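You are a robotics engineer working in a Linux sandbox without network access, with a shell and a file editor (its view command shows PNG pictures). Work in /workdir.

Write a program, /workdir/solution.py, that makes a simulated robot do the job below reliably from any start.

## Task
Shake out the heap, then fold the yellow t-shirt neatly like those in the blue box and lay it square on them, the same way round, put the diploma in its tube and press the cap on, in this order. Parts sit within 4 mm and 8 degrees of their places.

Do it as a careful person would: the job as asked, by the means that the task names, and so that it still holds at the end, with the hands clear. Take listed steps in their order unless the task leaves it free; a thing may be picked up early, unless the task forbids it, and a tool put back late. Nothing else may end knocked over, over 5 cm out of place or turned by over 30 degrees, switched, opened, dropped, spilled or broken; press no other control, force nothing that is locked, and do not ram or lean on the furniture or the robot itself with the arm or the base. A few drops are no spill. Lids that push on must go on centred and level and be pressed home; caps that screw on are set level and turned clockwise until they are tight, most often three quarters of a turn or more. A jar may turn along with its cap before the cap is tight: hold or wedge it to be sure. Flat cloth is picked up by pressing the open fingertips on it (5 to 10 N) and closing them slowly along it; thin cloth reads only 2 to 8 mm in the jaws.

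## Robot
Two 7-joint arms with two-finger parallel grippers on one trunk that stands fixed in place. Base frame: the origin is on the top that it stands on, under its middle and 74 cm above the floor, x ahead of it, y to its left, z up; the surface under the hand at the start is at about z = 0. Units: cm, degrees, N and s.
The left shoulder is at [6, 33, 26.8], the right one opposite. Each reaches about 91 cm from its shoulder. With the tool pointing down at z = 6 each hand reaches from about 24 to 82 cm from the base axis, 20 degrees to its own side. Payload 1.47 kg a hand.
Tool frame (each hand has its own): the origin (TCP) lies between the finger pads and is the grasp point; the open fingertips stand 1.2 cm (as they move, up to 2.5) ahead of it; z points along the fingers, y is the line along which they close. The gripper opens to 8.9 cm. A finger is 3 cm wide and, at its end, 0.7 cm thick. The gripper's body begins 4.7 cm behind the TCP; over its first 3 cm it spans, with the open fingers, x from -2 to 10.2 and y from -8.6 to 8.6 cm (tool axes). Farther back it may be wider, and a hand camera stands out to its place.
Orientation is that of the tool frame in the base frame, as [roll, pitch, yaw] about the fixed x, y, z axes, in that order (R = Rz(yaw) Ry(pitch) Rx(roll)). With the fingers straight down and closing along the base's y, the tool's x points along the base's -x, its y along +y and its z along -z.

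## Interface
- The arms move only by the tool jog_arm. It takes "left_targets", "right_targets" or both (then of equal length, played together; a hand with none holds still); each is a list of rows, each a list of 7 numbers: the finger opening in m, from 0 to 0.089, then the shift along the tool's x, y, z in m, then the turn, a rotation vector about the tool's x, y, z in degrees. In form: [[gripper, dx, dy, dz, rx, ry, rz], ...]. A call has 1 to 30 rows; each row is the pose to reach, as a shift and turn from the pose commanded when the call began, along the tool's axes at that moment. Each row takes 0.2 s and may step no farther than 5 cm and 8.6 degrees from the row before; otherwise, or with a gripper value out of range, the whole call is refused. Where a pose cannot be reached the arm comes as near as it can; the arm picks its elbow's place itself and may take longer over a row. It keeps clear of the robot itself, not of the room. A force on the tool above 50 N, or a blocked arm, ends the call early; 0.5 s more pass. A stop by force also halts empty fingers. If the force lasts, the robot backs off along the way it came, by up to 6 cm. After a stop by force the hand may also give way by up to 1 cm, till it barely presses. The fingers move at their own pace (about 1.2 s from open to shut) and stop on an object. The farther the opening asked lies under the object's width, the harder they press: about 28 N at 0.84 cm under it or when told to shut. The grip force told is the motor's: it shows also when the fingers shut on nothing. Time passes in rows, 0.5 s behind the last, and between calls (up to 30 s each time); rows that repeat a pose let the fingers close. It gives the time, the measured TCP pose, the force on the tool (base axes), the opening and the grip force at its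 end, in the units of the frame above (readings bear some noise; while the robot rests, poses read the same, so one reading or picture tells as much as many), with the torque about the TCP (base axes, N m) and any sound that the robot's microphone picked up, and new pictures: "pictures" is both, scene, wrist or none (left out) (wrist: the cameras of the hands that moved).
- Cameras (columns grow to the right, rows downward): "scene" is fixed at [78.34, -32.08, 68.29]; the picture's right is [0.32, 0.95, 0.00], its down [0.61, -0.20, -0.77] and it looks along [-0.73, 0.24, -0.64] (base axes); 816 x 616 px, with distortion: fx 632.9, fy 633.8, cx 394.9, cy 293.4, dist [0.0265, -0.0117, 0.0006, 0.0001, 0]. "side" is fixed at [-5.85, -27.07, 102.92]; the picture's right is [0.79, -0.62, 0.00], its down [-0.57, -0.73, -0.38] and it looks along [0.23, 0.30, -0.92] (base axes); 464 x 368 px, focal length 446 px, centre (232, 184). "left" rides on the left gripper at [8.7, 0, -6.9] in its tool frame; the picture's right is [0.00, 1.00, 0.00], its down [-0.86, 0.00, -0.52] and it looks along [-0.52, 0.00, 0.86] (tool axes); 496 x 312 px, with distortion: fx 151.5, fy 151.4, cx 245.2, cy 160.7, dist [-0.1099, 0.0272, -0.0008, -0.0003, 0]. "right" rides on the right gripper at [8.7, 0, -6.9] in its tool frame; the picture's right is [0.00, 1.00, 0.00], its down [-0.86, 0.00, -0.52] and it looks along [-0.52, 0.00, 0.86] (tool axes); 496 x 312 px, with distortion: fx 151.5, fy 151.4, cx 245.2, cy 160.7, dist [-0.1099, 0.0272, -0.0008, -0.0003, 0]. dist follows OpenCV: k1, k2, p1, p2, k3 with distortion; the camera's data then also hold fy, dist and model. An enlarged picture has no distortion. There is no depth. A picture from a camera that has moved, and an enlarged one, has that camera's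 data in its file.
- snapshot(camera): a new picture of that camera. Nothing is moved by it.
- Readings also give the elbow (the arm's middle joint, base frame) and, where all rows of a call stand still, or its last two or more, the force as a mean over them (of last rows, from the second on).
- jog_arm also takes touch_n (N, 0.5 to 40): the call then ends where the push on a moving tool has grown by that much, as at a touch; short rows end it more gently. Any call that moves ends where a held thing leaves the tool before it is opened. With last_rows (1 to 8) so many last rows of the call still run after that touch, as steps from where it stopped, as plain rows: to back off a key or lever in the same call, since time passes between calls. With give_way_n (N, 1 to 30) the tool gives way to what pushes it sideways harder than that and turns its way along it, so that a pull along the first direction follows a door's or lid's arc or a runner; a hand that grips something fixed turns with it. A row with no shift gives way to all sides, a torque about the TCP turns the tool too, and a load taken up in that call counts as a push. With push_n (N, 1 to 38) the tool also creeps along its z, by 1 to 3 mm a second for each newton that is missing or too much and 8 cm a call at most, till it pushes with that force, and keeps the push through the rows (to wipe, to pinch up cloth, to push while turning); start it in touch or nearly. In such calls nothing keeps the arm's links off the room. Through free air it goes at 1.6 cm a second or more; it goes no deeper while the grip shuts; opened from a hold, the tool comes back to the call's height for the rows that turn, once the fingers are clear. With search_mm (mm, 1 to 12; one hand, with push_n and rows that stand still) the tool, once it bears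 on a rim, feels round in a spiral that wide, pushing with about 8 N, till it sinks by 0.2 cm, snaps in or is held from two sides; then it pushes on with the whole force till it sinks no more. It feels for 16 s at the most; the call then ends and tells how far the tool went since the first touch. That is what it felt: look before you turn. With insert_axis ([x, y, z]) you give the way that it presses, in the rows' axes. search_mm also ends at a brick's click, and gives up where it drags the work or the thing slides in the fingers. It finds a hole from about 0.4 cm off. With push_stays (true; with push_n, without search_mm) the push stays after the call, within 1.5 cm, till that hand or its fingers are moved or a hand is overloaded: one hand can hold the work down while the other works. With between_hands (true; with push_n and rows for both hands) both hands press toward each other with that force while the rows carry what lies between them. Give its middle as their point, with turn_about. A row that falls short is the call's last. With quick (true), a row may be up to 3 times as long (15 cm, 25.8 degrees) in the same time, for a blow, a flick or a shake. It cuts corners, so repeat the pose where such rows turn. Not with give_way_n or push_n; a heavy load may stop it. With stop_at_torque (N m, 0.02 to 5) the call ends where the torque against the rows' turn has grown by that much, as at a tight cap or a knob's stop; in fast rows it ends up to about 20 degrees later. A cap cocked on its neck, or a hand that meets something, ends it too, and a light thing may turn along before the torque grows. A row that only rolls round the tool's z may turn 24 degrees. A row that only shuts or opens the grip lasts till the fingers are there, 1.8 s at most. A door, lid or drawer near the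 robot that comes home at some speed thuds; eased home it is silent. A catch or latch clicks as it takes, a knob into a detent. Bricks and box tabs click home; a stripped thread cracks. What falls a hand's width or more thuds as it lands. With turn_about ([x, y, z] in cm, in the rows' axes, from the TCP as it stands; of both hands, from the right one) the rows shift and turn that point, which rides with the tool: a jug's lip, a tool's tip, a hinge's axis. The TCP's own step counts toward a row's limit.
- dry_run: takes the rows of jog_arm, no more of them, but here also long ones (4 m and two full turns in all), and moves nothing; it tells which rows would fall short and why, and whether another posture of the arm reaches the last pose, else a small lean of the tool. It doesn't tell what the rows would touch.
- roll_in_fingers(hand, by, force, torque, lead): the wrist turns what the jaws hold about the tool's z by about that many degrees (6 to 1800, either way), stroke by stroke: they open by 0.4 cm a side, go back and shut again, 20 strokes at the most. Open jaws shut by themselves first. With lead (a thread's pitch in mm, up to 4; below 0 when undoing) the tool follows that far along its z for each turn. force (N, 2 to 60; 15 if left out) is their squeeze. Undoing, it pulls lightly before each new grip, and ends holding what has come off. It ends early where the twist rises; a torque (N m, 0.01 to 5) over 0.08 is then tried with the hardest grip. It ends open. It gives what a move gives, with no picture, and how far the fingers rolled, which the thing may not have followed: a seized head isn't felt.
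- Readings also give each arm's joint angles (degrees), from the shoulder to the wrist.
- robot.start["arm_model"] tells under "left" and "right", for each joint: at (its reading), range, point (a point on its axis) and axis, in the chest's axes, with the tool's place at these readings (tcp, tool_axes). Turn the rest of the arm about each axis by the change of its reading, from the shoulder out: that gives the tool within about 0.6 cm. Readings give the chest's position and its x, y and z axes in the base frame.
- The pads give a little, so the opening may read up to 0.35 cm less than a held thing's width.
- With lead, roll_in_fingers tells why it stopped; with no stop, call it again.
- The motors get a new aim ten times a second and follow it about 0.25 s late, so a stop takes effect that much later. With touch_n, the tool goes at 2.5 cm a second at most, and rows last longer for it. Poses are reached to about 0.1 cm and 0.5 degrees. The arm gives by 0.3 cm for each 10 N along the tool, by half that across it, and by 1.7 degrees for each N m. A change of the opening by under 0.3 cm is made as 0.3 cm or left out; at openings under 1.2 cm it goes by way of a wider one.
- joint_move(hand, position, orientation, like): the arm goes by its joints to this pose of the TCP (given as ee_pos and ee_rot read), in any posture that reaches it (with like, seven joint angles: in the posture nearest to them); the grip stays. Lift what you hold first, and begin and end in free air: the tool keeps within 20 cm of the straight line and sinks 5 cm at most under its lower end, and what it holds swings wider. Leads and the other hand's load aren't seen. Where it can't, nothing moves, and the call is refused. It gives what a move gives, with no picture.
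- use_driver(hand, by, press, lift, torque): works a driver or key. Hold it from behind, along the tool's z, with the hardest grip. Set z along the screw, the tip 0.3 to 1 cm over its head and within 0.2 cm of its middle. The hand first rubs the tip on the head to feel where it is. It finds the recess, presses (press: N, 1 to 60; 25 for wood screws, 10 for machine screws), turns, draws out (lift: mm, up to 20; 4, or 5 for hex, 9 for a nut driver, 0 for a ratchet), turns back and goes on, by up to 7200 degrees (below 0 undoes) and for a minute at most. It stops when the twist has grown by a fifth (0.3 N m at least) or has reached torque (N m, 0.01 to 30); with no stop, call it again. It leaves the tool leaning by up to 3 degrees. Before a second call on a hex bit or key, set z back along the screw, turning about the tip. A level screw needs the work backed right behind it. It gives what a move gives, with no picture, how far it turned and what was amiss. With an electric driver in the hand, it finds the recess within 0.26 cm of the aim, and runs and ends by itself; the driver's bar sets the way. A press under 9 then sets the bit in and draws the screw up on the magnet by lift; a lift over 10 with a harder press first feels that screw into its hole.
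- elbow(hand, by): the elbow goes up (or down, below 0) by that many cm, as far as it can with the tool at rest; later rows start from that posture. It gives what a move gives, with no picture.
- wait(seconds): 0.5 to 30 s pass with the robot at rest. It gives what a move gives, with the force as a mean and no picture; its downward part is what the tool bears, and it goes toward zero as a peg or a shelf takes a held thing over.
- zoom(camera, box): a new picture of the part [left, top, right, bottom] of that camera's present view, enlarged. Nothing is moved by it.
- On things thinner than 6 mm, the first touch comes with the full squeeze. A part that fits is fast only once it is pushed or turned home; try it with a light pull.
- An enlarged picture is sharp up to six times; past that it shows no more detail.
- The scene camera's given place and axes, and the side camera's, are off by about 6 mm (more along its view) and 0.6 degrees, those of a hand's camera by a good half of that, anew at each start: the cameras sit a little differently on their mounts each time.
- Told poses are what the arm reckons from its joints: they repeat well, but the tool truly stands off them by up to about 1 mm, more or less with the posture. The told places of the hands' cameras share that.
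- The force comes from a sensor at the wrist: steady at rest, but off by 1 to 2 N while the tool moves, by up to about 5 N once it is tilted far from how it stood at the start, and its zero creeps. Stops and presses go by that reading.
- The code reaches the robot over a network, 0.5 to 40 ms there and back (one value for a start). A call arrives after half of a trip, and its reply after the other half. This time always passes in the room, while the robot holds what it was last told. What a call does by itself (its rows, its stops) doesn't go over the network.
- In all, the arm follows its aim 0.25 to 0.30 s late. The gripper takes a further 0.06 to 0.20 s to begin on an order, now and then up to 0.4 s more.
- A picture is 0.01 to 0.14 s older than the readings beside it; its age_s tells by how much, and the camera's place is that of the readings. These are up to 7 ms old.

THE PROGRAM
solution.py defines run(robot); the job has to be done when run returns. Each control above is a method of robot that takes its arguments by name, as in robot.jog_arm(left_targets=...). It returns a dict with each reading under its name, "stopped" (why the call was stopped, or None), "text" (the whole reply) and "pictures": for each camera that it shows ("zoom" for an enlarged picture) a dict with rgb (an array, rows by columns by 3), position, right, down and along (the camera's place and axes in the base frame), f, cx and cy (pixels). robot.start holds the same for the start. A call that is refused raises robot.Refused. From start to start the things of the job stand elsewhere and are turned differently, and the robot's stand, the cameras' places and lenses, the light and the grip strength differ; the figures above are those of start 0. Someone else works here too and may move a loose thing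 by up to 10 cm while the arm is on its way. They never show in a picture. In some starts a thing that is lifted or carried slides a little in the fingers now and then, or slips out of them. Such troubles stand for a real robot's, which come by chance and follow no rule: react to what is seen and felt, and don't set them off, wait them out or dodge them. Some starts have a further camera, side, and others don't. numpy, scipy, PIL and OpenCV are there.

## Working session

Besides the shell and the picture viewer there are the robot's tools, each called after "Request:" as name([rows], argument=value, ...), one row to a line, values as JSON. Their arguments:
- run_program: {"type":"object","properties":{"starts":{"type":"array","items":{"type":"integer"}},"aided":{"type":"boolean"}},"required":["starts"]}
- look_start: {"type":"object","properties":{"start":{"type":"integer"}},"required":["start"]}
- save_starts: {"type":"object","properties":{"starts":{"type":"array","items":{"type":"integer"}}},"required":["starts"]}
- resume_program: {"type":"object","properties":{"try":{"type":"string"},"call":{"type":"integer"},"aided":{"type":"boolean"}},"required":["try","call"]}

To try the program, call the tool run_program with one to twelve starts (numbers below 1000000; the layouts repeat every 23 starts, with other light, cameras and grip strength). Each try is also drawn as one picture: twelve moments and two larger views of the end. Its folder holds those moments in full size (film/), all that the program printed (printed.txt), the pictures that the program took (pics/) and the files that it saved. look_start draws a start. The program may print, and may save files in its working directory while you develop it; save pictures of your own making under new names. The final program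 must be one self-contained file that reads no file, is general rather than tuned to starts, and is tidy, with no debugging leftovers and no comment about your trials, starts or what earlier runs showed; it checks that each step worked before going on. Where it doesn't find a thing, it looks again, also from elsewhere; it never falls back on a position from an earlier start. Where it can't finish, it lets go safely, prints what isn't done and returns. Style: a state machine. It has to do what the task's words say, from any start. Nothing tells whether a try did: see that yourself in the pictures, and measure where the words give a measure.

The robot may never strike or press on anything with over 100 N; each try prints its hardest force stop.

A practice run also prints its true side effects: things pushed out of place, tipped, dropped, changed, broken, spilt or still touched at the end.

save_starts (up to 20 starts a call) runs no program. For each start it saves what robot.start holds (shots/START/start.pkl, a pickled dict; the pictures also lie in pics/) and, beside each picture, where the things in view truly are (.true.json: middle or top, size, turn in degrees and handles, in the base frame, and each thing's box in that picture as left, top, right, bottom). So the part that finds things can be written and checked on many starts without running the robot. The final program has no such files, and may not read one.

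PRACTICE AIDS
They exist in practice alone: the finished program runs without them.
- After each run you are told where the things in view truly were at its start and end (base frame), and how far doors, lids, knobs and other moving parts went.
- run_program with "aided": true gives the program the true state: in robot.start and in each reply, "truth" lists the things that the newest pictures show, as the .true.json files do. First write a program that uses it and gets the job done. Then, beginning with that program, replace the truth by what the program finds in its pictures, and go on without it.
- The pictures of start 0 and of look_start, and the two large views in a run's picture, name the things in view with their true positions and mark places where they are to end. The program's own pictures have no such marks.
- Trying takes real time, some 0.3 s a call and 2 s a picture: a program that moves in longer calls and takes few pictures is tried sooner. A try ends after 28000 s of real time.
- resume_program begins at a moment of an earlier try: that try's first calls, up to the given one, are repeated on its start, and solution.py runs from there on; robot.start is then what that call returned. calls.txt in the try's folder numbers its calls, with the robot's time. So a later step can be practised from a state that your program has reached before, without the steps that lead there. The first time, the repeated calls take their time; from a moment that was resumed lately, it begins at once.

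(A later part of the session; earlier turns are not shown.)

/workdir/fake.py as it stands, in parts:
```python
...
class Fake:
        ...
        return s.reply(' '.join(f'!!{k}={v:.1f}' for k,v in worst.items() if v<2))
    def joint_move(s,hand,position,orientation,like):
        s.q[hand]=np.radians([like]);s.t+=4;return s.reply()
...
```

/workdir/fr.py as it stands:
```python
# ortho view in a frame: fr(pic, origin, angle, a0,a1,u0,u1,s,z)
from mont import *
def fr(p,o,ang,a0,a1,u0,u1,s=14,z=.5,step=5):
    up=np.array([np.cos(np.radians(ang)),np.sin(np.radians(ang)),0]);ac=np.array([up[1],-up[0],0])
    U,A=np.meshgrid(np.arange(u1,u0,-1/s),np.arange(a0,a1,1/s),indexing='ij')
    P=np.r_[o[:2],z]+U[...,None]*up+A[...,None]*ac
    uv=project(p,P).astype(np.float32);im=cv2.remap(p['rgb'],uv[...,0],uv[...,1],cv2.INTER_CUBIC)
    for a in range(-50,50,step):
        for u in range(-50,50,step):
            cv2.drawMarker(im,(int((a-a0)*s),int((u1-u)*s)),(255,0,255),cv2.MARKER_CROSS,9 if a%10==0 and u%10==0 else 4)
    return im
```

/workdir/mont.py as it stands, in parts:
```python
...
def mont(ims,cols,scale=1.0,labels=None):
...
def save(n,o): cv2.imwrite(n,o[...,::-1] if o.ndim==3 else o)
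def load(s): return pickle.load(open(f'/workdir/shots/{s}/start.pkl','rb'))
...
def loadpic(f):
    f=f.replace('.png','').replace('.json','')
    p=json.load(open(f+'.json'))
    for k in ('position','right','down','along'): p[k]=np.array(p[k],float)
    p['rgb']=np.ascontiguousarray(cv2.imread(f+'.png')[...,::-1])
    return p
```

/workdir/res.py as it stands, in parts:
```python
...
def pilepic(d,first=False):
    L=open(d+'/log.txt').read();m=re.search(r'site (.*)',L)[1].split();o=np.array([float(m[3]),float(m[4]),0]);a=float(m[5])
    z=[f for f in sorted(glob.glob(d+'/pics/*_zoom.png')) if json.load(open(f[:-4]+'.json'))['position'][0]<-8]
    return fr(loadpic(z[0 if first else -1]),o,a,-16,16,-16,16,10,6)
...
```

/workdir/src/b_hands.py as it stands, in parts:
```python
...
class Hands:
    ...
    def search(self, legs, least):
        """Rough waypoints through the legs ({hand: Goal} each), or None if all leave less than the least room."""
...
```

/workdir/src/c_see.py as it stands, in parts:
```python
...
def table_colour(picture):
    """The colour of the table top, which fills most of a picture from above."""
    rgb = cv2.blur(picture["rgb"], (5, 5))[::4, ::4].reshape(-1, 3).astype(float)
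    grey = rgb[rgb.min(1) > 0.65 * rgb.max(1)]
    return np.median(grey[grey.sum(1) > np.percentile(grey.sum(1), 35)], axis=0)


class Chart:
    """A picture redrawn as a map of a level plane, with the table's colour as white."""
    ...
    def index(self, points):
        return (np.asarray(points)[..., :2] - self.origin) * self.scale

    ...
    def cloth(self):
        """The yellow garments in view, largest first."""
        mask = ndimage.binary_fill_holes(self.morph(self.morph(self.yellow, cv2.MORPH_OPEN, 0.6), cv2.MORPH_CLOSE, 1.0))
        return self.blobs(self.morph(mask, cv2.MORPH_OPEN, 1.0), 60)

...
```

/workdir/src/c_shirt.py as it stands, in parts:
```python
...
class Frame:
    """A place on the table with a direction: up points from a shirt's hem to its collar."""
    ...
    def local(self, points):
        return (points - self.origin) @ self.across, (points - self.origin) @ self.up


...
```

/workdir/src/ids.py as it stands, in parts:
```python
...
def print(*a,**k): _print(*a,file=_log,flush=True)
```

View /workdir/v/a.png

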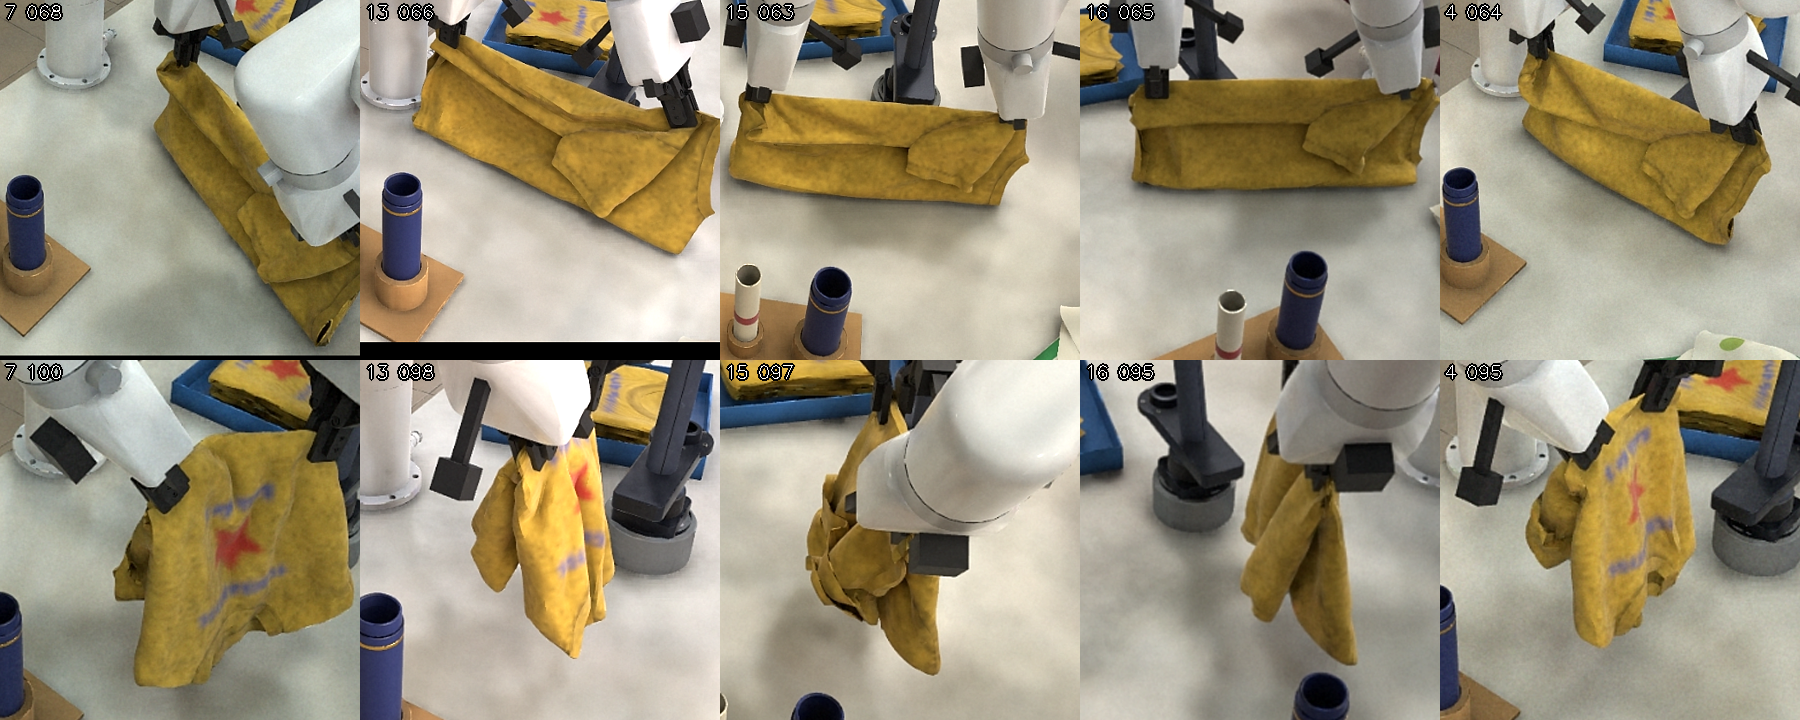

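```bash
cd /workdir && cat > meas.py <<'F'
# meas.py run starts: edges in the site frame after lay / fold 1 / fold 2
import sys,glob,re,json
A=sys.argv[1:];sys.argv=sys.argv[:1]
exec(open('fake.py').read());globals().update({k:v for k,v in G.items() if k not in('print',)})
from mont import *
from fr import fr
ims=[];lab=[]
for k in A[1:]:
    d=f'runs/{A[0]}_start{k}';L=open(d+'/log.txt').read();m=list(map(float,re.search(r'site (.*)',L)[1].split()));site=Frame(np.array([m[0],m[1],0]),m[2]);v=eval(L.split('\n')[0].split(' ',2)[2])
    Z=sorted(glob.glob(d+'/pics/*_zoom.png'));white=table_colour(loadpic(Z[0]));Z=[f for f in Z if json.load(open(f[:-4]+'.json'))['position'][2]>49][-3:]
    out=[]
    for f in Z:
        p=loadpic(f);c=Chart(p,white,site(0,20,.6),32);mask=c.cloth()[0];a,u=site.local(c.grid[mask]);star=site.local(c.grid[c.red&mask].mean(0))
        out.append(f"*{star[0]:.1f},{star[1]:.1f} "+' '.join(f"{a[abs(u-y)<.3].min():.1f}:{a[abs(u-y)<.3].max():.1f}" for y in(7,17,33))+f" top{u.max():.1f}")
        ims.append(fr(p,site.origin,site.angle,-19,19,-3,43,7.8,.6));lab.append(k)
    T=[]
    for l in L[L.index('STATE fold_sides'):].split('STATE stack')[0].split('\n'):
        if re.search(r'\] (pinch|lay) ',l) and len(re.findall(r' w0\.',l))==2: T.append(l.split()[1][0]+','.join(f"{site.local(np.array(eval(x)))[0]:.1f}" for x in re.findall(r'[lr]:(\[[^]]*\])',l)))
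    print(k,*[f'{n}={v[n]}' for n in('opening','tilt','wipe') if n in v],*T);print('    ',' | '.join(out))
save('v/a.png',mont(ims[:24],6,1,lab[:24]))
F
python meas.py 014 1 2 7 9 12 13 15 16 0 4 6
```

```text
1 opening=5.5 tilt=35 wipe=3 p13.0,8.6 l7.1,7.1 p-4.3,-6.3 l-2.3,-4.0
     *3.7,24.7 -14.3:17.0 -12.8:18.5 -15.5:19.7 top39.4 | *2.4,24.7 -12.1:9.3 -10.8:9.1 -12.5:8.7 top38.9 | *3.0,25.0 -6.1:8.9 -5.8:9.1 -5.5:8.5 top39.4
2 opening=4 tilt=10 wipe=1 p10.3,8.7 l7.7,7.9 p-7.7,-9.7 l-6.2,-8.0
     *-0.8,27.6 -16.1:15.4 -15.8:15.7 -18.4:17.9 top42.0 | *-1.1,27.8 -15.3:9.3 -15.0:9.2 -18.1:8.9 top42.6 | *-0.4,28.0 -9.5:9.1 -9.0:9.2 -8.3:9.1 top42.0
7 opening=4 tilt=10 wipe=3 p10.5,8.9 l7.8,7.7 p-8.7,-8.2 l-7.6,-6.6
     *0.5,26.9 -15.7:15.1 -15.5:16.1 -19.0:19.0 top39.3 | *-0.7,27.5 -14.4:9.8 -14.5:9.4 -17.8:9.5 top40.3 | *-1.0,27.8 -11.1:9.2 -10.3:9.2 -11.8:9.3 top40.4
9 opening=5.5 tilt=10 wipe=3 p12.1,8.8 l7.2,7.0 p-5.5,-6.7 l-3.3,-4.5
     *2.3,25.5 -15.5:16.7 -14.4:17.5 -16.7:18.5 top40.0 | *2.5,25.2 -12.9:10.3 -12.2:10.5 -14.8:9.7 top38.9 | *4.1,24.9 -7.9:9.9 -6.8:10.3 -6.1:9.3 top38.7
12 opening=4 tilt=35 wipe=1 p11.3,9.6 l7.8,7.9 p-6.4,-8.1 l-5.1,-6.7
     *2.0,25.9 -15.1:17.0 -14.6:17.5 -16.5:20.1 top40.7 | *0.9,26.0 -14.1:9.1 -13.2:9.5 -15.4:9.5 top40.6 | *2.5,25.5 -8.3:8.7 -7.6:9.7 -7.1:10.1 top39.7
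13 opening=5.5 tilt=35 wipe=3 p12.4,11.5 l7.1,7.1 p-3.8,-6.2 l-3.3,-5.6
     *3.2,25.3 -14.1:17.8 -12.8:18.1 -15.9:20.0 top40.3 | *0.8,26.0 -12.1:8.9 -10.8:8.4 -14.1:9.1 top40.7 | *0.6,26.4 -5.7:8.9 -5.8:8.0 -5.5:7.5 top40.7
15 opening=4 tilt=10 wipe=3 p9.9,10.0 l8.0,7.9 p-7.9,-7.5 l-7.9,-7.5
     *-1.6,23.7 -14.5:16.7 -14.0:15.3 -10.5:17.5 top37.6 | *-1.1,23.8 -13.7:10.5 -14.0:9.5 -10.3:9.7 top37.6 | *-2.8,24.3 -9.9:9.3 -9.4:8.9 -10.5:8.9 top37.8
16 opening=5.5 tilt=10 wipe=1 p11.3,9.9 l7.1,7.1 p-5.6,-7.2 l-5.2,-6.2
     *0.9,25.9 -15.0:16.5 -14.4:17.1 -16.6:18.4 top40.3 | *-0.5,26.1 -12.8:9.3 -12.3:9.1 -14.9:8.8 top40.3 | *-1.1,26.2 -9.0:9.2 -8.6:9.1 -7.7:8.1 top40.2
0 opening=4 tilt=35 wipe=3 p10.8,9.4 l7.8,7.8 p-7.6,-7.9 l-6.2,-6.5
     *1.1,25.8 -15.5:16.5 -15.0:16.9 -16.3:16.9 top39.6 | *0.0,26.1 -14.3:10.7 -13.6:9.1 -15.5:9.1 top40.0 | *1.0,26.1 -9.3:10.5 -8.6:9.1 -8.5:9.1 top39.3
4 opening=5.5 tilt=10 wipe=3 p12.2,9.3 l7.2,7.0 p-5.5,-5.7 l-4.6,-4.9
     *2.4,25.0 -13.3:17.6 -13.4:17.9 -14.2:16.1 top38.1 | *1.3,24.3 -11.7:9.7 -11.4:9.5 -10.9:10.3 top37.8 | *0.2,24.2 -8.5:6.9 -7.6:7.9 -6.9:9.1 top36.8
6 opening=5.5 tilt=35 wipe=1 p12.8,10.1 l7.1,7.0 p-5.0,-7.2 l-4.3,-6.3
     *2.8,25.4 -14.9:16.8 -14.0:18.4 -15.9:18.8 top40.1 | *-0.2,26.4 -13.1:8.9 -11.8:9.2 -14.9:8.9 top40.6 | *-0.7,26.6 -8.1:9.1 -6.6:9.0 -4.9:7.7 top39.2
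```

View /workdir/v/a.png

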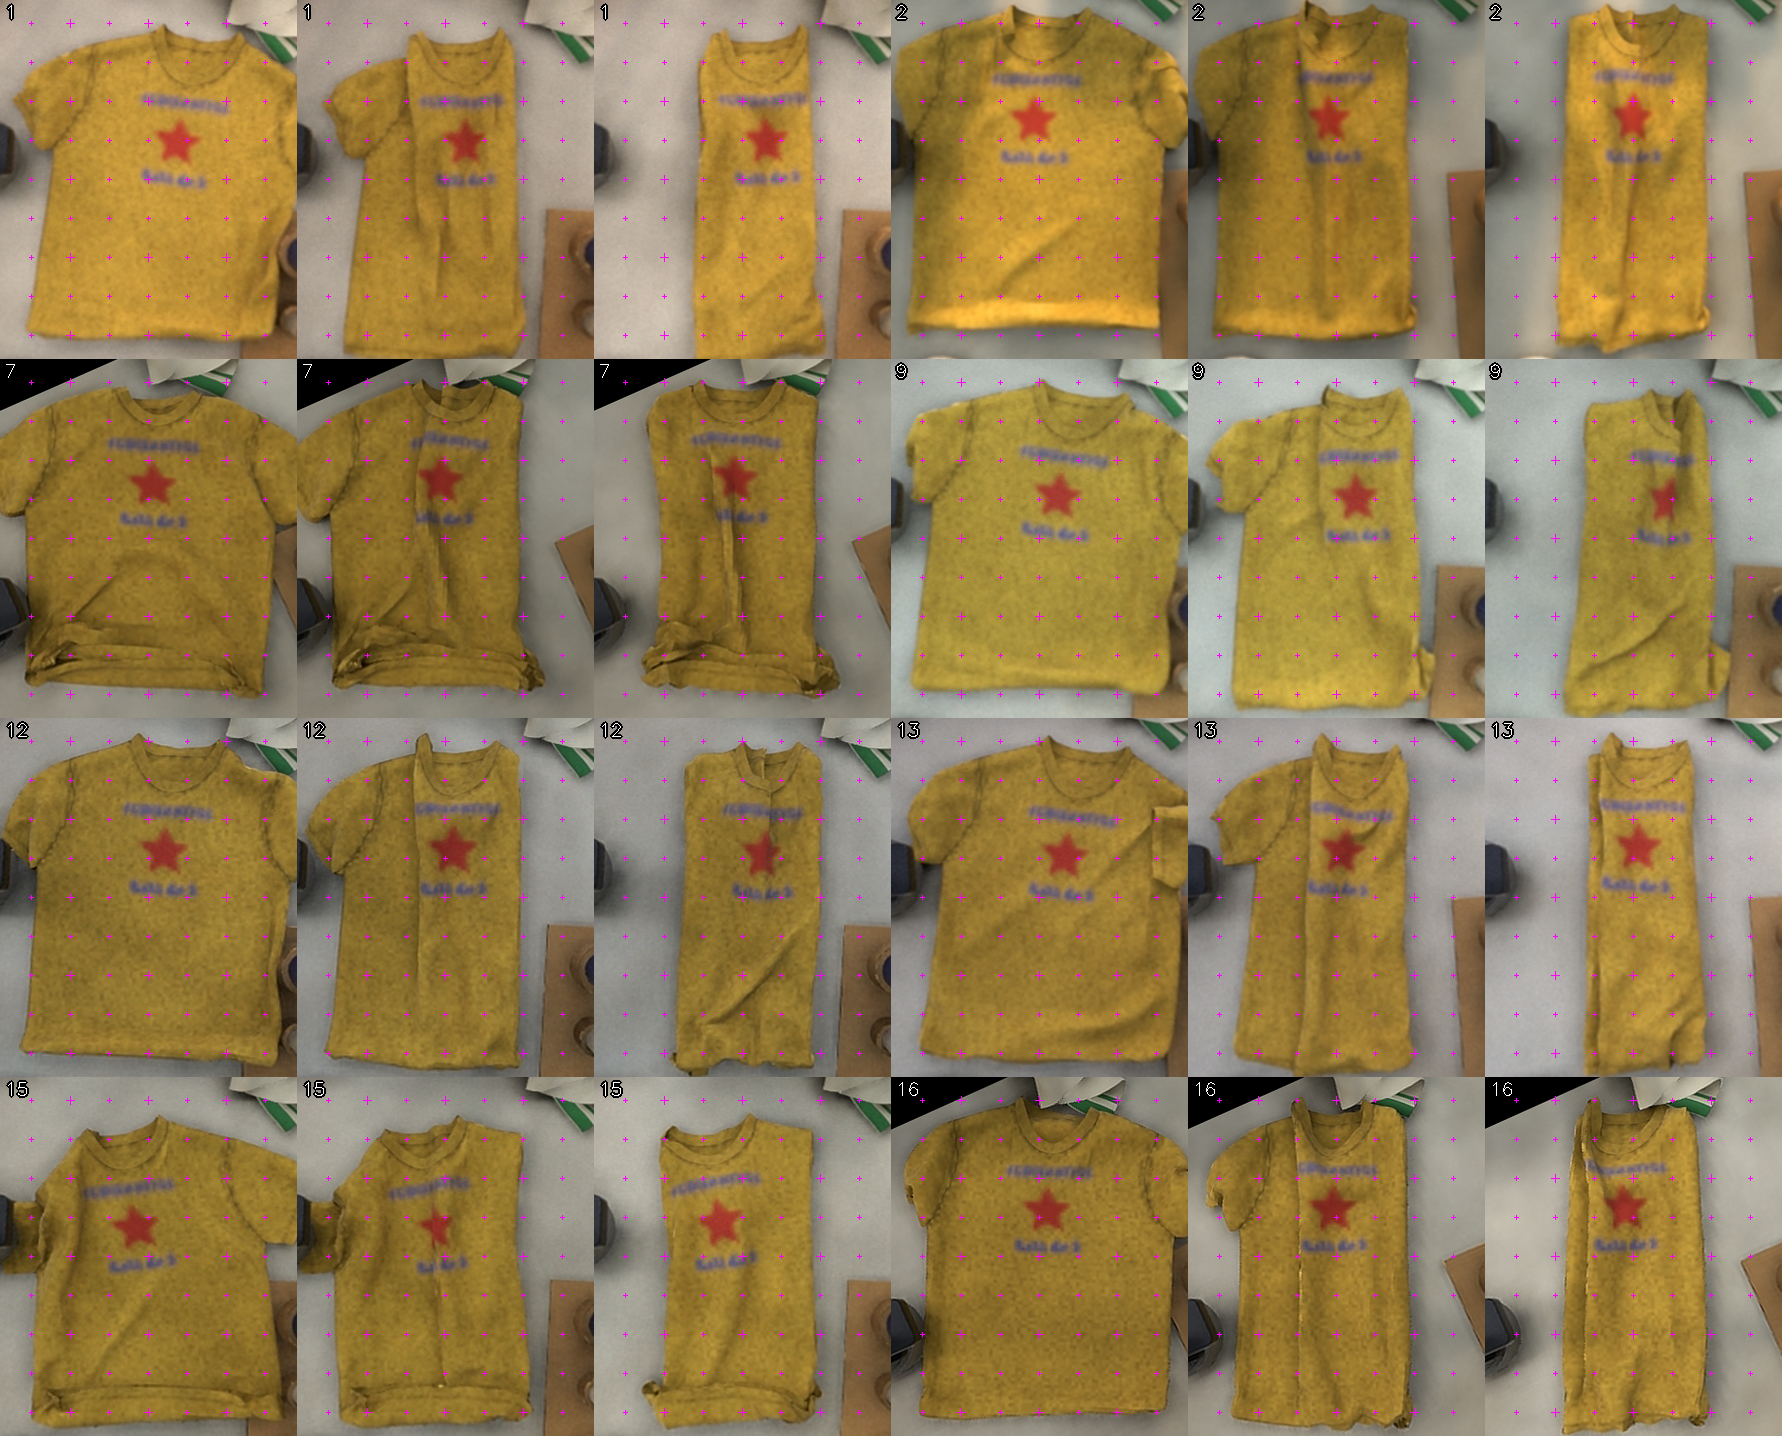

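```bash
cd /workdir && ls && wc -l src/*.py && cat mk.sh ft.sh && cat src/d_job.py
```

```text
carve.py
crop.py
dv.py
fake.py
fake2.py
fr.py
ft.sh
last.py
log.txt
meas.py
mk.sh
mont.py
o.py
pics
res.py
runs
shots
show.py
solution.py
src
start0
t.py
t2.py
t3.py
t4.py
t5.py
t6.py
v
   205 src/a_motion.py
   334 src/b_hands.py
   137 src/c_see.py
   118 src/c_shirt.py
   396 src/d_job.py
    30 src/dev.py
    44 src/dev2.py
    18 src/e1.py
    24 src/e2.py
    46 src/e3.py
    15 src/e4.py
    37 src/e5.py
    16 src/e6.py
    37 src/e7.py
    23 src/e8.py
     6 src/ids.py
    29 src/kin0.py
    61 src/lib0.py
    17 src/lib1.py
   317 src/old_job1.py
   369 src/old_job2.py
    14 src/x2.py
    57 src/x_rig.py
  2350 total
cat src/a_motion.py src/b_hands.py $(ls src/c_*.py 2>/dev/null) src/ids.py src/dev.py $(for f in "$@"; do echo src/$f.py; done) > solution.py; date
sh mk.sh d_job dev2 >/dev/null
export OMP_NUM_THREADS=1 OPENBLAS_NUM_THREADS=1
python fake2.py 0 1f 2r 4f 5 6fr > /tmp/o1.txt & python fake2.py 7 9 12 13f 15 16 > /tmp/o2.txt; wait
cat /tmp/o1.txt /tmp/o2.txt > /tmp/o.txt
python - <<'F'
import re
for part in open('/tmp/o.txt').read().split('--- ')[1:]:
    L=part.split('\n');out=[]
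    for l in L:
        m=re.search(r'<(\d+) ([-\d.]+)>',l);w=[x for x in re.findall(r'!!(\w+=[-\d.]+)',l) if float(x.split('=')[1])<1.0]
        if (m and (int(m[1]) or float(m[2])<1.7)) or w: out.append(f"{l.split('.')[0][1:]}:{l.split()[1]}{m[0] if m else ''}{','.join(w)}")
        if l.startswith('EXC'): out.append(l[:150])
    print(L[0],re.findall(r'\n\[(\S+)\]',part)[-1],'el',part.count('ELBOW'),*out)
F


# ---------------------------------------------------------------- the job

# Places that belong to the robot: the camera's lookout between the arms and the left hand's rest.
LOOKOUT = np.array([24.0, -4.0, 51.0])
REST = np.array([44.0, 22.0, 28.0])
PILE_TOP = 4.6
FOLDED = (18.3, 22.0)
FEET = [((0, 0), 5.0), ((3.5, 0), 3.2), ((6, 33), 9.5), ((6, -33), 9.5)]


def closing_along(direction):
    return direction + 90, direction - 90


class Job:
    def __init__(self, robot):
        self.robot = robot
        self.hands = Hands(robot)
        self.white = None
        self.found = {}
        self.tries = 0
        self.clutter = np.zeros((0, 4))
        self.site = self.pile = self.size = self.shirt = self.chart = self.mask = None

    # ------------------------------------------------------------ looking

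    def enlarge(self, middle, reach):
        picture = self.robot.snapshot(camera="right")["pictures"]["right"]
        self.peek()  # DEV
        size = np.array(picture["rgb"].shape[1::-1])
        pixels = project(picture, np.array([middle + reach * heading(a) for a in range(0, 360, 20)]))
        half = size * min(1.0, (np.ptp(pixels, axis=0) / size).max()) / 2
        centre = np.clip((pixels.min(0) + pixels.max(0)) / 2, half, size - half)
        return self.robot.zoom(camera="right", box=np.r_[centre - half, centre + half].astype(int).tolist())["pictures"]["zoom"]

    def look(self, camera, reach, sides, tilt=22, z=0.0):
        """An enlarged picture of what lies under the right hand's camera at a place."""
        def routes(side):
            R = lean(side + 180, tilt) @ upright(side)
            leg = {"right": Goal(camera - R @ CAMERA_IN_TOOL + FINGERTIP * R[:, 2], OPEN, (side,),
                                 tilt=-tilt * heading(side), give=0)}
            if norm(self.hands.tip("left") - REST) > 4:
                leg["left"] = Goal(REST, sides=(-90, -30, 30))
            return self.hands.routes_to(leg)

        self.hands.move(*self.hands.plan(route for side in sides for route in routes(side)))
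        return self.enlarge(at(camera, z), reach)

    def see_shirt(self, camera=LOOKOUT, reach=27, z=0.6):
        """Looks for the shirt from a place, then from others."""
        for place, span in [(camera, reach), (LOOKOUT, 34), (LOOKOUT + [10, -14, 0], 34), (LOOKOUT + [6, 14, 0], 34)]:
            self.chart = Chart(self.look(place, span, (90, 60), 15), self.white, at(place, z), span + 8)
            loose = [mask for mask in self.chart.cloth() if self.chart.grid[mask][:, 0].mean() > -5]
            if loose:
                self.mask = loose[0]
                return
        raise Trouble("the shirt is not in sight")

    def mind_things(self, *ignored):
        """Tells the planner what stands on the table."""
        stacks = [(*top[:2], z, thing.width / 2 + (0.9 if z < 4 else 0.4))
                  for thing, top in self.found.items() if thing not in ignored
                  for z in np.arange(thing.top - 1.3, 0, -2.5)]
        self.hands.things = np.r_[self.clutter, np.reshape(stacks, (-1, 4))]

    def find_round_things(self, near, things):
        for shift in [(-7, 0), (-9, 9), (-5, -9), (3, 0)]:
            picture = self.look(at(near[:2] + shift, 44), 22, (20, 60, -20))
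            for thing in things:
                top = find_round(Chart(picture, self.white, at(near, thing.top), 22, 8), thing)
                if top is not None:
                    self.found[thing] = top
                    things = [t for t in things if t is not thing]
            self.mind_things()
            if not things:
                return
        raise Trouble(f"the {things[0].name} is not in sight")

    def find_pile(self, near):
        """Measures the folded shirt on top in the blue box; its star lies nearer the fold than the collar."""
        for shift in [(0, 0), (0, -8), (-6, 6), (-8, -6)]:
            camera = at(near[:2] + shift, 42)
            chart = Chart(self.look(camera, 23, (150, 180, 120), z=PILE_TOP), self.white, at(camera, PILE_TOP), 28, 6)
            for mask in chart.cloth():
                around = chart.morph(mask, cv2.MORPH_DILATE, 3) & ~mask
                if chart.blue[around].mean() > 0.4 and chart.seen[around].all() and (chart.red & mask).any():
                    pile, *size = fit_box(chart, mask)
                    pile.angle = wrap(pile.angle + 180 * (pile.local(chart.grid[chart.red & mask].mean(0))[1] > 0))
                    return pile, np.array(size)
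        raise Trouble("the pile of shirts is not in sight")

    def choose_site(self, low_things):
        """Where the shirt can lie flat, collar to the left, with room for the hands' cameras beside its waist."""
        tall = [(*p, r) for p, r in FEET] + [(*top[:2], thing.width / 2 + 1.2) for thing, top in self.found.items()]
        spots = np.array(tall + [(*p[:2], r) for p, r in low_things])
        best = []
        for angle in V("angles"):
            frame = Frame(np.zeros(3), angle)
            origins = np.array([(x, y, 0.0) for x in np.arange(16, 34, 0.7) for y in range(-10, 11)]) - 20 * frame.up
            across, up = frame.local(spots * [1, 1, 0] - origins[:, None])
            body = np.maximum(np.abs(across) - ARMPIT[0], np.maximum(-up, up - COLLAR[1] + 0.2 * np.abs(across)))
            sleeves = np.hypot(np.abs(across) - 16.5, up - 30) - 4
            cameras = np.hypot(np.abs(across) - 16, up - 17) - 3.5 + 99 * (np.arange(len(spots)) >= len(tall))
            room = np.min([body, sleeves, cameras], axis=0) - spots[:, 2]
            score = -np.log(np.exp(-room / 0.8).sum(1))
            best.append((score.max(), angle, origins[score.argmax()]))
        _, angle, origin = max(best, key=lambda b: b[0])
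        return Frame(origin, angle)

    # ------------------------------------------------------------ handling cloth

    def off_board(self, grip):
        """A grip's spot, drawn inward until the fingers clear the board."""
        corners = np.array([(a, b * (grip.opening / 2 + 1)) for a in (-1.8, 0, 1.8) for b in (-1, 1)])
        for depth in np.arange(0, 4, 0.25):
            spot = grip.spot - depth * heading(grip.outward)
            fingers = Frame(spot, grip.outward + grip.askew)(*corners.T)
            if all(cv2.pointPolygonTest(self.board, p[:2].tolist(), False) < 0 for p in fingers):
                return spot
        return grip.spot

    def pinch(self, choices, legs_after, push=6.0):
        """Pinches the cloth at the first choice ({hand: Grip}) that the arms can go on from; gives that way on."""
        def routes(grips):
            above, down = {}, {}
            for hand, grip in grips.items():
                spot, sides = self.off_board(grip), closing_along(grip.outward + grip.askew)
                above[hand] = Goal(at(spot, 10), grip.opening, sides, play=grip.play, tilt=grip.tilt)
                down[hand] = Goal(spot + 0.6 * UP, play=grip.play, tilt=grip.tilt, level=1.5)
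            shut = {hand: replace(goal, opening=0, steady=True) for hand, goal in down.items()}
            return ([*route, down, shut, *legs_after(grips)] for route in self.hands.routes_to(above, 4))

        way = self.hands.plan(route for grips in choices for route in routes(grips))
        count = len(way) - len(legs_after(choices[0]))
        self.hands.move(*way[:count - 1])
        self.hands.play({h: [self.hands.pose(h) * np.r_[[1] * 6, share] for share in V("shut")] for h in way[count - 1]}, push_n=push)
        if min(self.hands.width(h) for h in way[count - 1]) < 0.1:
            raise Trouble("the fingers missed the cloth")
        return way[count:]

    def hold_up(self, grips, height, longest, later=()):
        """Lifts the shirt by two grips and draws it taut; gives the span."""
        site = self.site
        grips = sorted(grips, key=lambda grip: -grip.spot @ site.up)

        def lift(grips):
            left, right = (grips[h].spot for h in HANDS)
            spin, half = wrap(site.angle - azimuth(left - right)), np.clip(norm(left - right) / 2 - 1, 10, 15)
            return [{h: Goal(at(grip.spot + 0.25 * (site(6, 18) - (left + right) / 2), 16), 0, play=40) for h, grip in grips.items()},
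                    pair(0.3 * (left + right) / 2 + 0.7 * site(6, 17, height), site.angle - spin / 2, half, spin=spin / 2, play=40),
                    pair(site(6, 17, height), site.angle, half, spin=spin / 2, play=40), *later]

        choices = [{h: replace(grip, askew=off) for h, grip in zip(hands, grips)}
                   for off in (0, 90) for hands in (HANDS, HANDS[::-1])]
        self.hands.move(*self.pinch(choices, lift)[:3])
        self.hands.go({h: Goal(site(6, 17 + s * longest / 2, height), play=20, tilt=self.hands.pose(h)[4:6], give=12)
                       for h, s in zip(HANDS, (1, -1))}, pace=1, touch_n=2.0)
        return norm(self.hands.tip("left") - self.hands.tip("right"))

    def shake(self, strokes):
        slack = {h: self.hands.pose(h) - np.r_[s * self.site.up, 0, 0, 0, 0] for h, s in zip(HANDS, (1, -1))}
        self.hands.play({h: [pose + np.r_[lift * UP, 0, 0, 0, 0] for lift in (7, 7, 0, 0) * strokes]
                         for h, pose in slack.items()}, quick=True)

    @staticmethod
    def slide_off(leg, outward, stroke, opening=2.5):
        """The legs that wipe the opened fingers off the cloth's edges after a last leg."""
        return [{h: replace(goal, tip=goal.tip + far * heading(outward[h]) + rise * UP, opening=opening, spin=0)
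                 for h, goal in leg.items()} for far, rise in ((stroke, 0.3), (stroke + 0.5, 4))]

    def lay(self, way, pace):
        """Follows a way that ends with the two legs of slide_off."""
        self.hands.move(*way[:-2], pace=pace)
        self.spy()  # DEV
        self.hands.grip(way[-1], next(iter(way[-1].values())).pose[6])
        self.hands.move(*way[-2:], pace=1.5)

    def corner(self, toward, depth):
        """A grip just inside the silhouette's farthest corner in a direction."""
        edge = self.chart.outline(self.mask)
        return edge_grip(self.chart, self.mask, edge[(edge @ heading(toward)).argmax()], depth)

    def reach_along(self, frame, across):
        """How far the silhouette reaches up a frame, within a finger's width of a line."""
        a, up = frame.local(self.chart.grid[self.mask])
        return np.median([up[np.abs(a - across - off) < 0.3].max(initial=-99) for off in (-1, 0, 1)])

    def face_up(self):
        return self.chart.area((self.chart.red | self.chart.blue) & self.mask) > 1.0

    def faces_away(self, chest):
        """Whether a fixed camera shows that the hanging shirt's print is on the side away from the robot."""
        picture = self.robot.snapshot(camera="scene")["pictures"]["scene"]
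        chart = Chart(picture, table_colour(picture), chest, 20, 4)
        middle = chart.near(chest, 9)
        beyond = (chart.camera - chest) @ self.site.across > 0
        if any(chart.area(chart.red & middle & mask) > 3 for mask in chart.cloth()):
            return beyond
        return not beyond and chart.yellow[middle].mean() > 0.7

    # ------------------------------------------------------------ handling the round things

    def hover(self, *places, opening=None, side=None, **options):
        """Takes the upright right hand's fingertips through places."""
        sides = () if side is None else (side,)
        return self.hands.go(*({"right": Goal(place, opening, sides, give=0)} for place in places), **options)

    def locate(self, thing, sides):
        """The centre of a thing's top, from close views with the camera on opposite sides."""
        for _ in range(3):
            tops = []
            for side in sides:
                leg = {"right": Goal(at(self.found[thing], max(thing.top + 5, 10)), OPEN, (side,), give=0)}
                self.hands.move(*self.hands.plan(self.hands.routes_to(leg)))
                picture = self.enlarge(self.found[thing], 4.5)
                tops.append(find_round(Chart(picture, self.white, self.found[thing], 5, 24), thing))
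                if tops[-1] is None:
                    break
            else:
                print("   located", thing.name, np.round(tops, 2).tolist())  # DEV
                if norm(tops[0] - tops[1]) < 1.5:
                    self.found[thing] = np.mean(tops, axis=0)
                    return self.found[thing]
            self.find_round_things(self.found[thing], [thing])
        raise Trouble(f"the {thing.name} cannot be made out")

    # ------------------------------------------------------------ states

    def survey(self):
        for hand, poses in (("left", [(*REST, -30), (40, 14, 36, -60), (42, 24, 36, 0)]),
                            ("right", [(30, -20, 32, 30), (34, -30, 36, 90), (38, -26, 38, -60)])):
            any(self.hands.repose(hand, np.r_[pose, 0, 0, OPEN]) for pose in poses)
        picture = self.look(LOOKOUT, 32, (90,), 15)
        self.white = table_colour(picture)
        chart = Chart(picture, self.white, at(LOOKOUT, 0.6), 42, 4)
        boards = chart.blobs(chart.morph(chart.brown & chart.near(LOOKOUT, 33), cv2.MORPH_OPEN, 1.6), 40)
        self.board = cv2.convexHull(chart.outline(boards[0])[:, :2].astype(np.float32))
        green = chart.morph(chart.green, cv2.MORPH_OPEN, 0.8)
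        towel = chart.grid[::6, ::6][chart.morph(green, cv2.MORPH_CLOSE, 12)[::6, ::6]]
        self.clutter = np.array([(*p[:2], -1, 4.0) for p in towel[::4]]).reshape(-1, 4)
        self.find_round_things(chart.grid[boards[0]].mean(0), [TUBE, DIPLOMA, CAP])
        self.site = self.choose_site([(p, 0.5) for p in towel] + [(p, -4) for p in chart.outline(boards[0])[::8]])
        self.pile, self.size = self.find_pile(at(GATE, 0) - [28, 0, 0])
        self.clutter = np.r_[self.clutter, [(*self.pile(a, b, -1), 4.0) for a in (-9, 0, 9) for b in (-11, -4, 4, 11)]]
        self.mind_things()
        print("   site", *np.round([*self.site.origin[:2], self.site.angle, *self.pile.origin[:2], self.pile.angle, *self.size], 1))  # DEV
        return self.shake_out

    def shake_out(self):
        self.see_shirt()
        grips = [edge_grip(self.chart, self.mask, end, 2.2) for end in far_ends(self.chart, self.mask)[0]]
        span = self.hold_up(grips, 38, 48)
        self.shake(2)
        self.hands.go(*(pair(self.site(across, 18, z), self.site.angle, span / 2 - slack, play=40)
                        for across, z, slack in [(7, 29, 1), (6, 24, 1), (0, 20, 1.5), (-8, 9, 4)]), pace=3)
        self.hands.grip(HANDS, 4.0)
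        self.hem_toward = self.site.angle - 90
        self.see_shirt()
        return self.spread

    def spread(self):
        site, first = self.site, 39
        grips = [self.corner(self.hem_toward + s * 35, 1.5) for s in (1, -1)]
        if V("square"):
            along = azimuth(grips[0].spot - grips[1].spot)
            grips = [Grip(grip.spot - s * 1.2 * heading(along) - 0.5 * heading(along - 90), along - 90) for grip, s in zip(grips, (1, -1))]
        self.show("hem", [g.spot for g in grips], HEM_END)  # DEV

        def legs(half, spin):
            path = [(20, 43, 0), (28, 43, 0), (first + 1, 41, 10), (first, 36, 15), (first - 6, 33, 20),
                    (first - 20, 20.5, 15), (6, 5, 0), (2.5, 1.2, 0)]
            lay = [pair(site(0, up, z), site.angle + spin * min(i + 1, 3) / 3, half, spin=spin / 3 * (i < 3),
                        play=40, tilt=-tilt * site.up, drift=3 * (i < 2)) for i, (up, z, tilt) in enumerate(path)]
            return lay + self.slide_off(lay[-1], dict.fromkeys(HANDS, site.angle + 180), 1.5 + (spin > 0))

        span = self.hold_up(grips, 43, 36, legs(13.5, -90))
        self.shake(1)
        spin = 90 if self.faces_away(site(6, 17, 20)) else -90
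        print("   spin", spin)  # DEV
        self.lay(self.hands.plan([legs(span / 2 - 0.4, spin), legs(span / 2 - 0.4, -spin)]), 2.8)
        return self.inspect

    def inspect(self):
        self.see_shirt()
        self.shirt, misfit = fit_shirt(self.chart, self.mask, WHOLE, self.site.angle + np.arange(-24, 25, 6))
        if not self.face_up() or misfit > 1.6:
            self.tries += 1
            if self.tries > 2:
                raise Trouble("not flat")
            self.hem_toward = self.site.angle + 180
            return self.spread
        return self.fold_sides

    def fold_sides(self):
        opening, height = V("opening"), V("height")
        for side in (1, -1):
            shirt, line = self.shirt, side * 9.3
            target = Frame(self.site(V("shift"), self.site.local(shirt.origin)[1]), self.site.angle) if side > 0 else shirt
            ups = dict(zip(HANDS, (35.0, max(0, -self.reach_along(Frame(shirt.origin, shirt.angle + 180), -line)) + 2.5)))
            grips = {h: Grip(shirt(line, up), shirt.angle - 90, opening, play=8) for h, up in ups.items()}
            end, outward = line - side * (opening / 2 - V("excess") * (side < 0)), target.angle - side * 90
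            path = [(3, 7, 0), (14 + 2 * side, height, 0), (14 + 2 * side, height - 2.5, 0), (7 + side, 7, 0.4), (3, 3.6, 0.8), (0, 1.3, 1)]
            legs = [{h: Goal(target(end - side * back, up + 0.015 * (up - 19), z), 0, play=15, give=30,
                             tilt=tilt * V("tilt") * heading(outward)) for h, up in ups.items()} for back, z, tilt in path]
            legs += self.slide_off(legs[-1], dict.fromkeys(HANDS, outward), V("wipe"))
            self.show("side", [g.spot for g in grips.values()], shirt)  # DEV
            way = self.pinch([grips], lambda _: legs, V("push"))
            self.hands.move(*way[:2], pace=2.2)
            self.spy()  # DEV
            self.lay(way[2:], 1.8)
            self.see_shirt()
            if side > 0:
                self.shirt, _ = fit_shirt(self.chart, self.mask, WHOLE * (OUTLINE[:, 0] < 8), [target.angle])
        return self.stack

    def stack(self):
        strip, width, length = fit_box(self.chart, self.mask, self.shirt.angle)
        pile, opening, drag = self.pile, V("bite"), V("drag")
        fold = Frame(strip(0, length / 2 - FOLDED[1] - 0.5), strip.angle)
        half, hang, end = width / 2 - 3, FOLDED[1] + 0.5 - opening / 2, (opening - FOLDED[1]) / 2 - 0.5
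        grips = {h: Grip(fold(s * half, 0, 0.5), fold.angle, opening, tilt=s * tilt * fold.across, play=12)
                 for h, s, tilt in zip(HANDS, (1, -1), (V("lean"), 5))}
        self.show(f"strip {width:.1f}x{length:.1f}", [g.spot for g in grips.values()], self.shirt)  # DEV
        first, last = fold.angle - 90, pile.angle - 90
        path = [(fold(0, 1, 11), first, V("lean")), (fold(0, 2, hang + 5), first, 30),
                (GATE + [12, 4, -4], 0, 45), (GATE + [-6, -1, -4], 0, 60), (GATE + [-18, 0, -4], last / 2, 65)]
        path += [(pile(0, end + back, PILE_TOP + z), last, tilt) for back, z, tilt in [
            (hang + drag, hang + 3, 65), (hang + drag, hang, 62), (hang / 2 + 0.7 * drag, hang / 2 + 0.8, 58), (4, 4.8, 55), (0, 1.3, 52)]]
        legs, before = [], first
        for i, (middle, direction, outward) in enumerate(path):
            leg = pair(middle, direction, half, opening=0, spin=direction - before, play=25, give=20,
                       tilt=-15 * heading(direction), drift=4 * (0 < i < 5))
            leg["left"].tilt = outward * heading(azimuth(GATE + [8, -1, 0] - leg["left"].tip) if i > 3 else direction)
            leg["left"].poise = 8 if 1 < i < 6 else 0.8
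            leg["left"].spin += V("roll") / 2 * (i > 7)
            legs.append(leg)
            before = direction
        for leg, tilt in zip(legs[-3:], (15, 30, 40)):
            leg["right"].tilt = leg["right"].tilt - tilt * pile.up
        legs += self.slide_off(legs[-1], {"left": pile.angle - 130, "right": pile.angle + 180}, 3.0, 3.0)
        way = self.pinch([grips], lambda _: legs, V("push") + 1)
        self.spy()  # DEV
        self.hands.move(*way[:2], pace=2.5)
        self.spy()  # DEV
        self.hands.move(*way[2:6], pace=2.5)
        self.spy()  # DEV
        self.lay(way[6:], 1.5)
        self.spy()  # DEV
        top, size = self.find_pile(self.pile.origin)
        print("   RESULT", np.round([*self.pile.local(top.origin), wrap(top.angle - self.pile.angle), *size], 1))  # DEV
        return self.insert_diploma

    def insert_diploma(self):
        tube = self.locate(TUBE, (120, -60))
        diploma = self.locate(DIPLOMA, (120, -60))
        self.mind_things(TUBE, DIPLOMA)
        self.hover(at(diploma, 20), at(diploma, 13.4), opening=4.5, side=-90)
        self.hands.grip(["right"], 1.9, after=2)
        self.hover(at(diploma, 20), pace=1.5)
        self.hover(at(diploma, 32), at(tube, 32), at(tube, 30.5))
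        self.hover(at(tube, 26), pace=1, touch_n=3)
        self.hover(at(tube, 16.7), pace=2)
        self.hands.grip(["right"], 4.5)
        self.hover(at(tube, 22))
        del self.found[DIPLOMA]
        self.mind_things()
        return self.put_cap_on

    def put_cap_on(self):
        tube, cap = self.found[TUBE], self.locate(CAP, (-150, 30))
        self.mind_things(CAP)
        self.hover(at(cap, 6), at(cap, 1.0), opening=6, side=0)
        self.hands.grip(["right"], 3.4, after=2)
        self.mind_things(CAP, TUBE)
        self.hover(at(cap, 19), at(tube, 19), at(tube, 17.6))
        self.hover(at(tube, 14), pace=0.3, touch_n=3)
        self.hands.play({"right": [self.hands.pose("right")] * 10}, push_n=26)
        print("   heard", self.hands.last.get("heard"))  # DEV
        self.hands.grip(["right"], 6.5)
        self.hover(at(tube, 22))
        return None


def run(robot):
    job = Job(robot)
    state = job.survey
    while state:
        _keep(job, state.__name__)  # DEV
        try:  # DEV
            state = state()
        except Trouble as e:  # DEV
            print('EXC', state.__name__, e)  # DEV
            job.hands.grip(HANDS, 4.0)  # DEV
            state = job.insert_diploma if state.__name__ in ('stack', 'fold_sides', 'inspect', 'spread') else None  # DEV
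```

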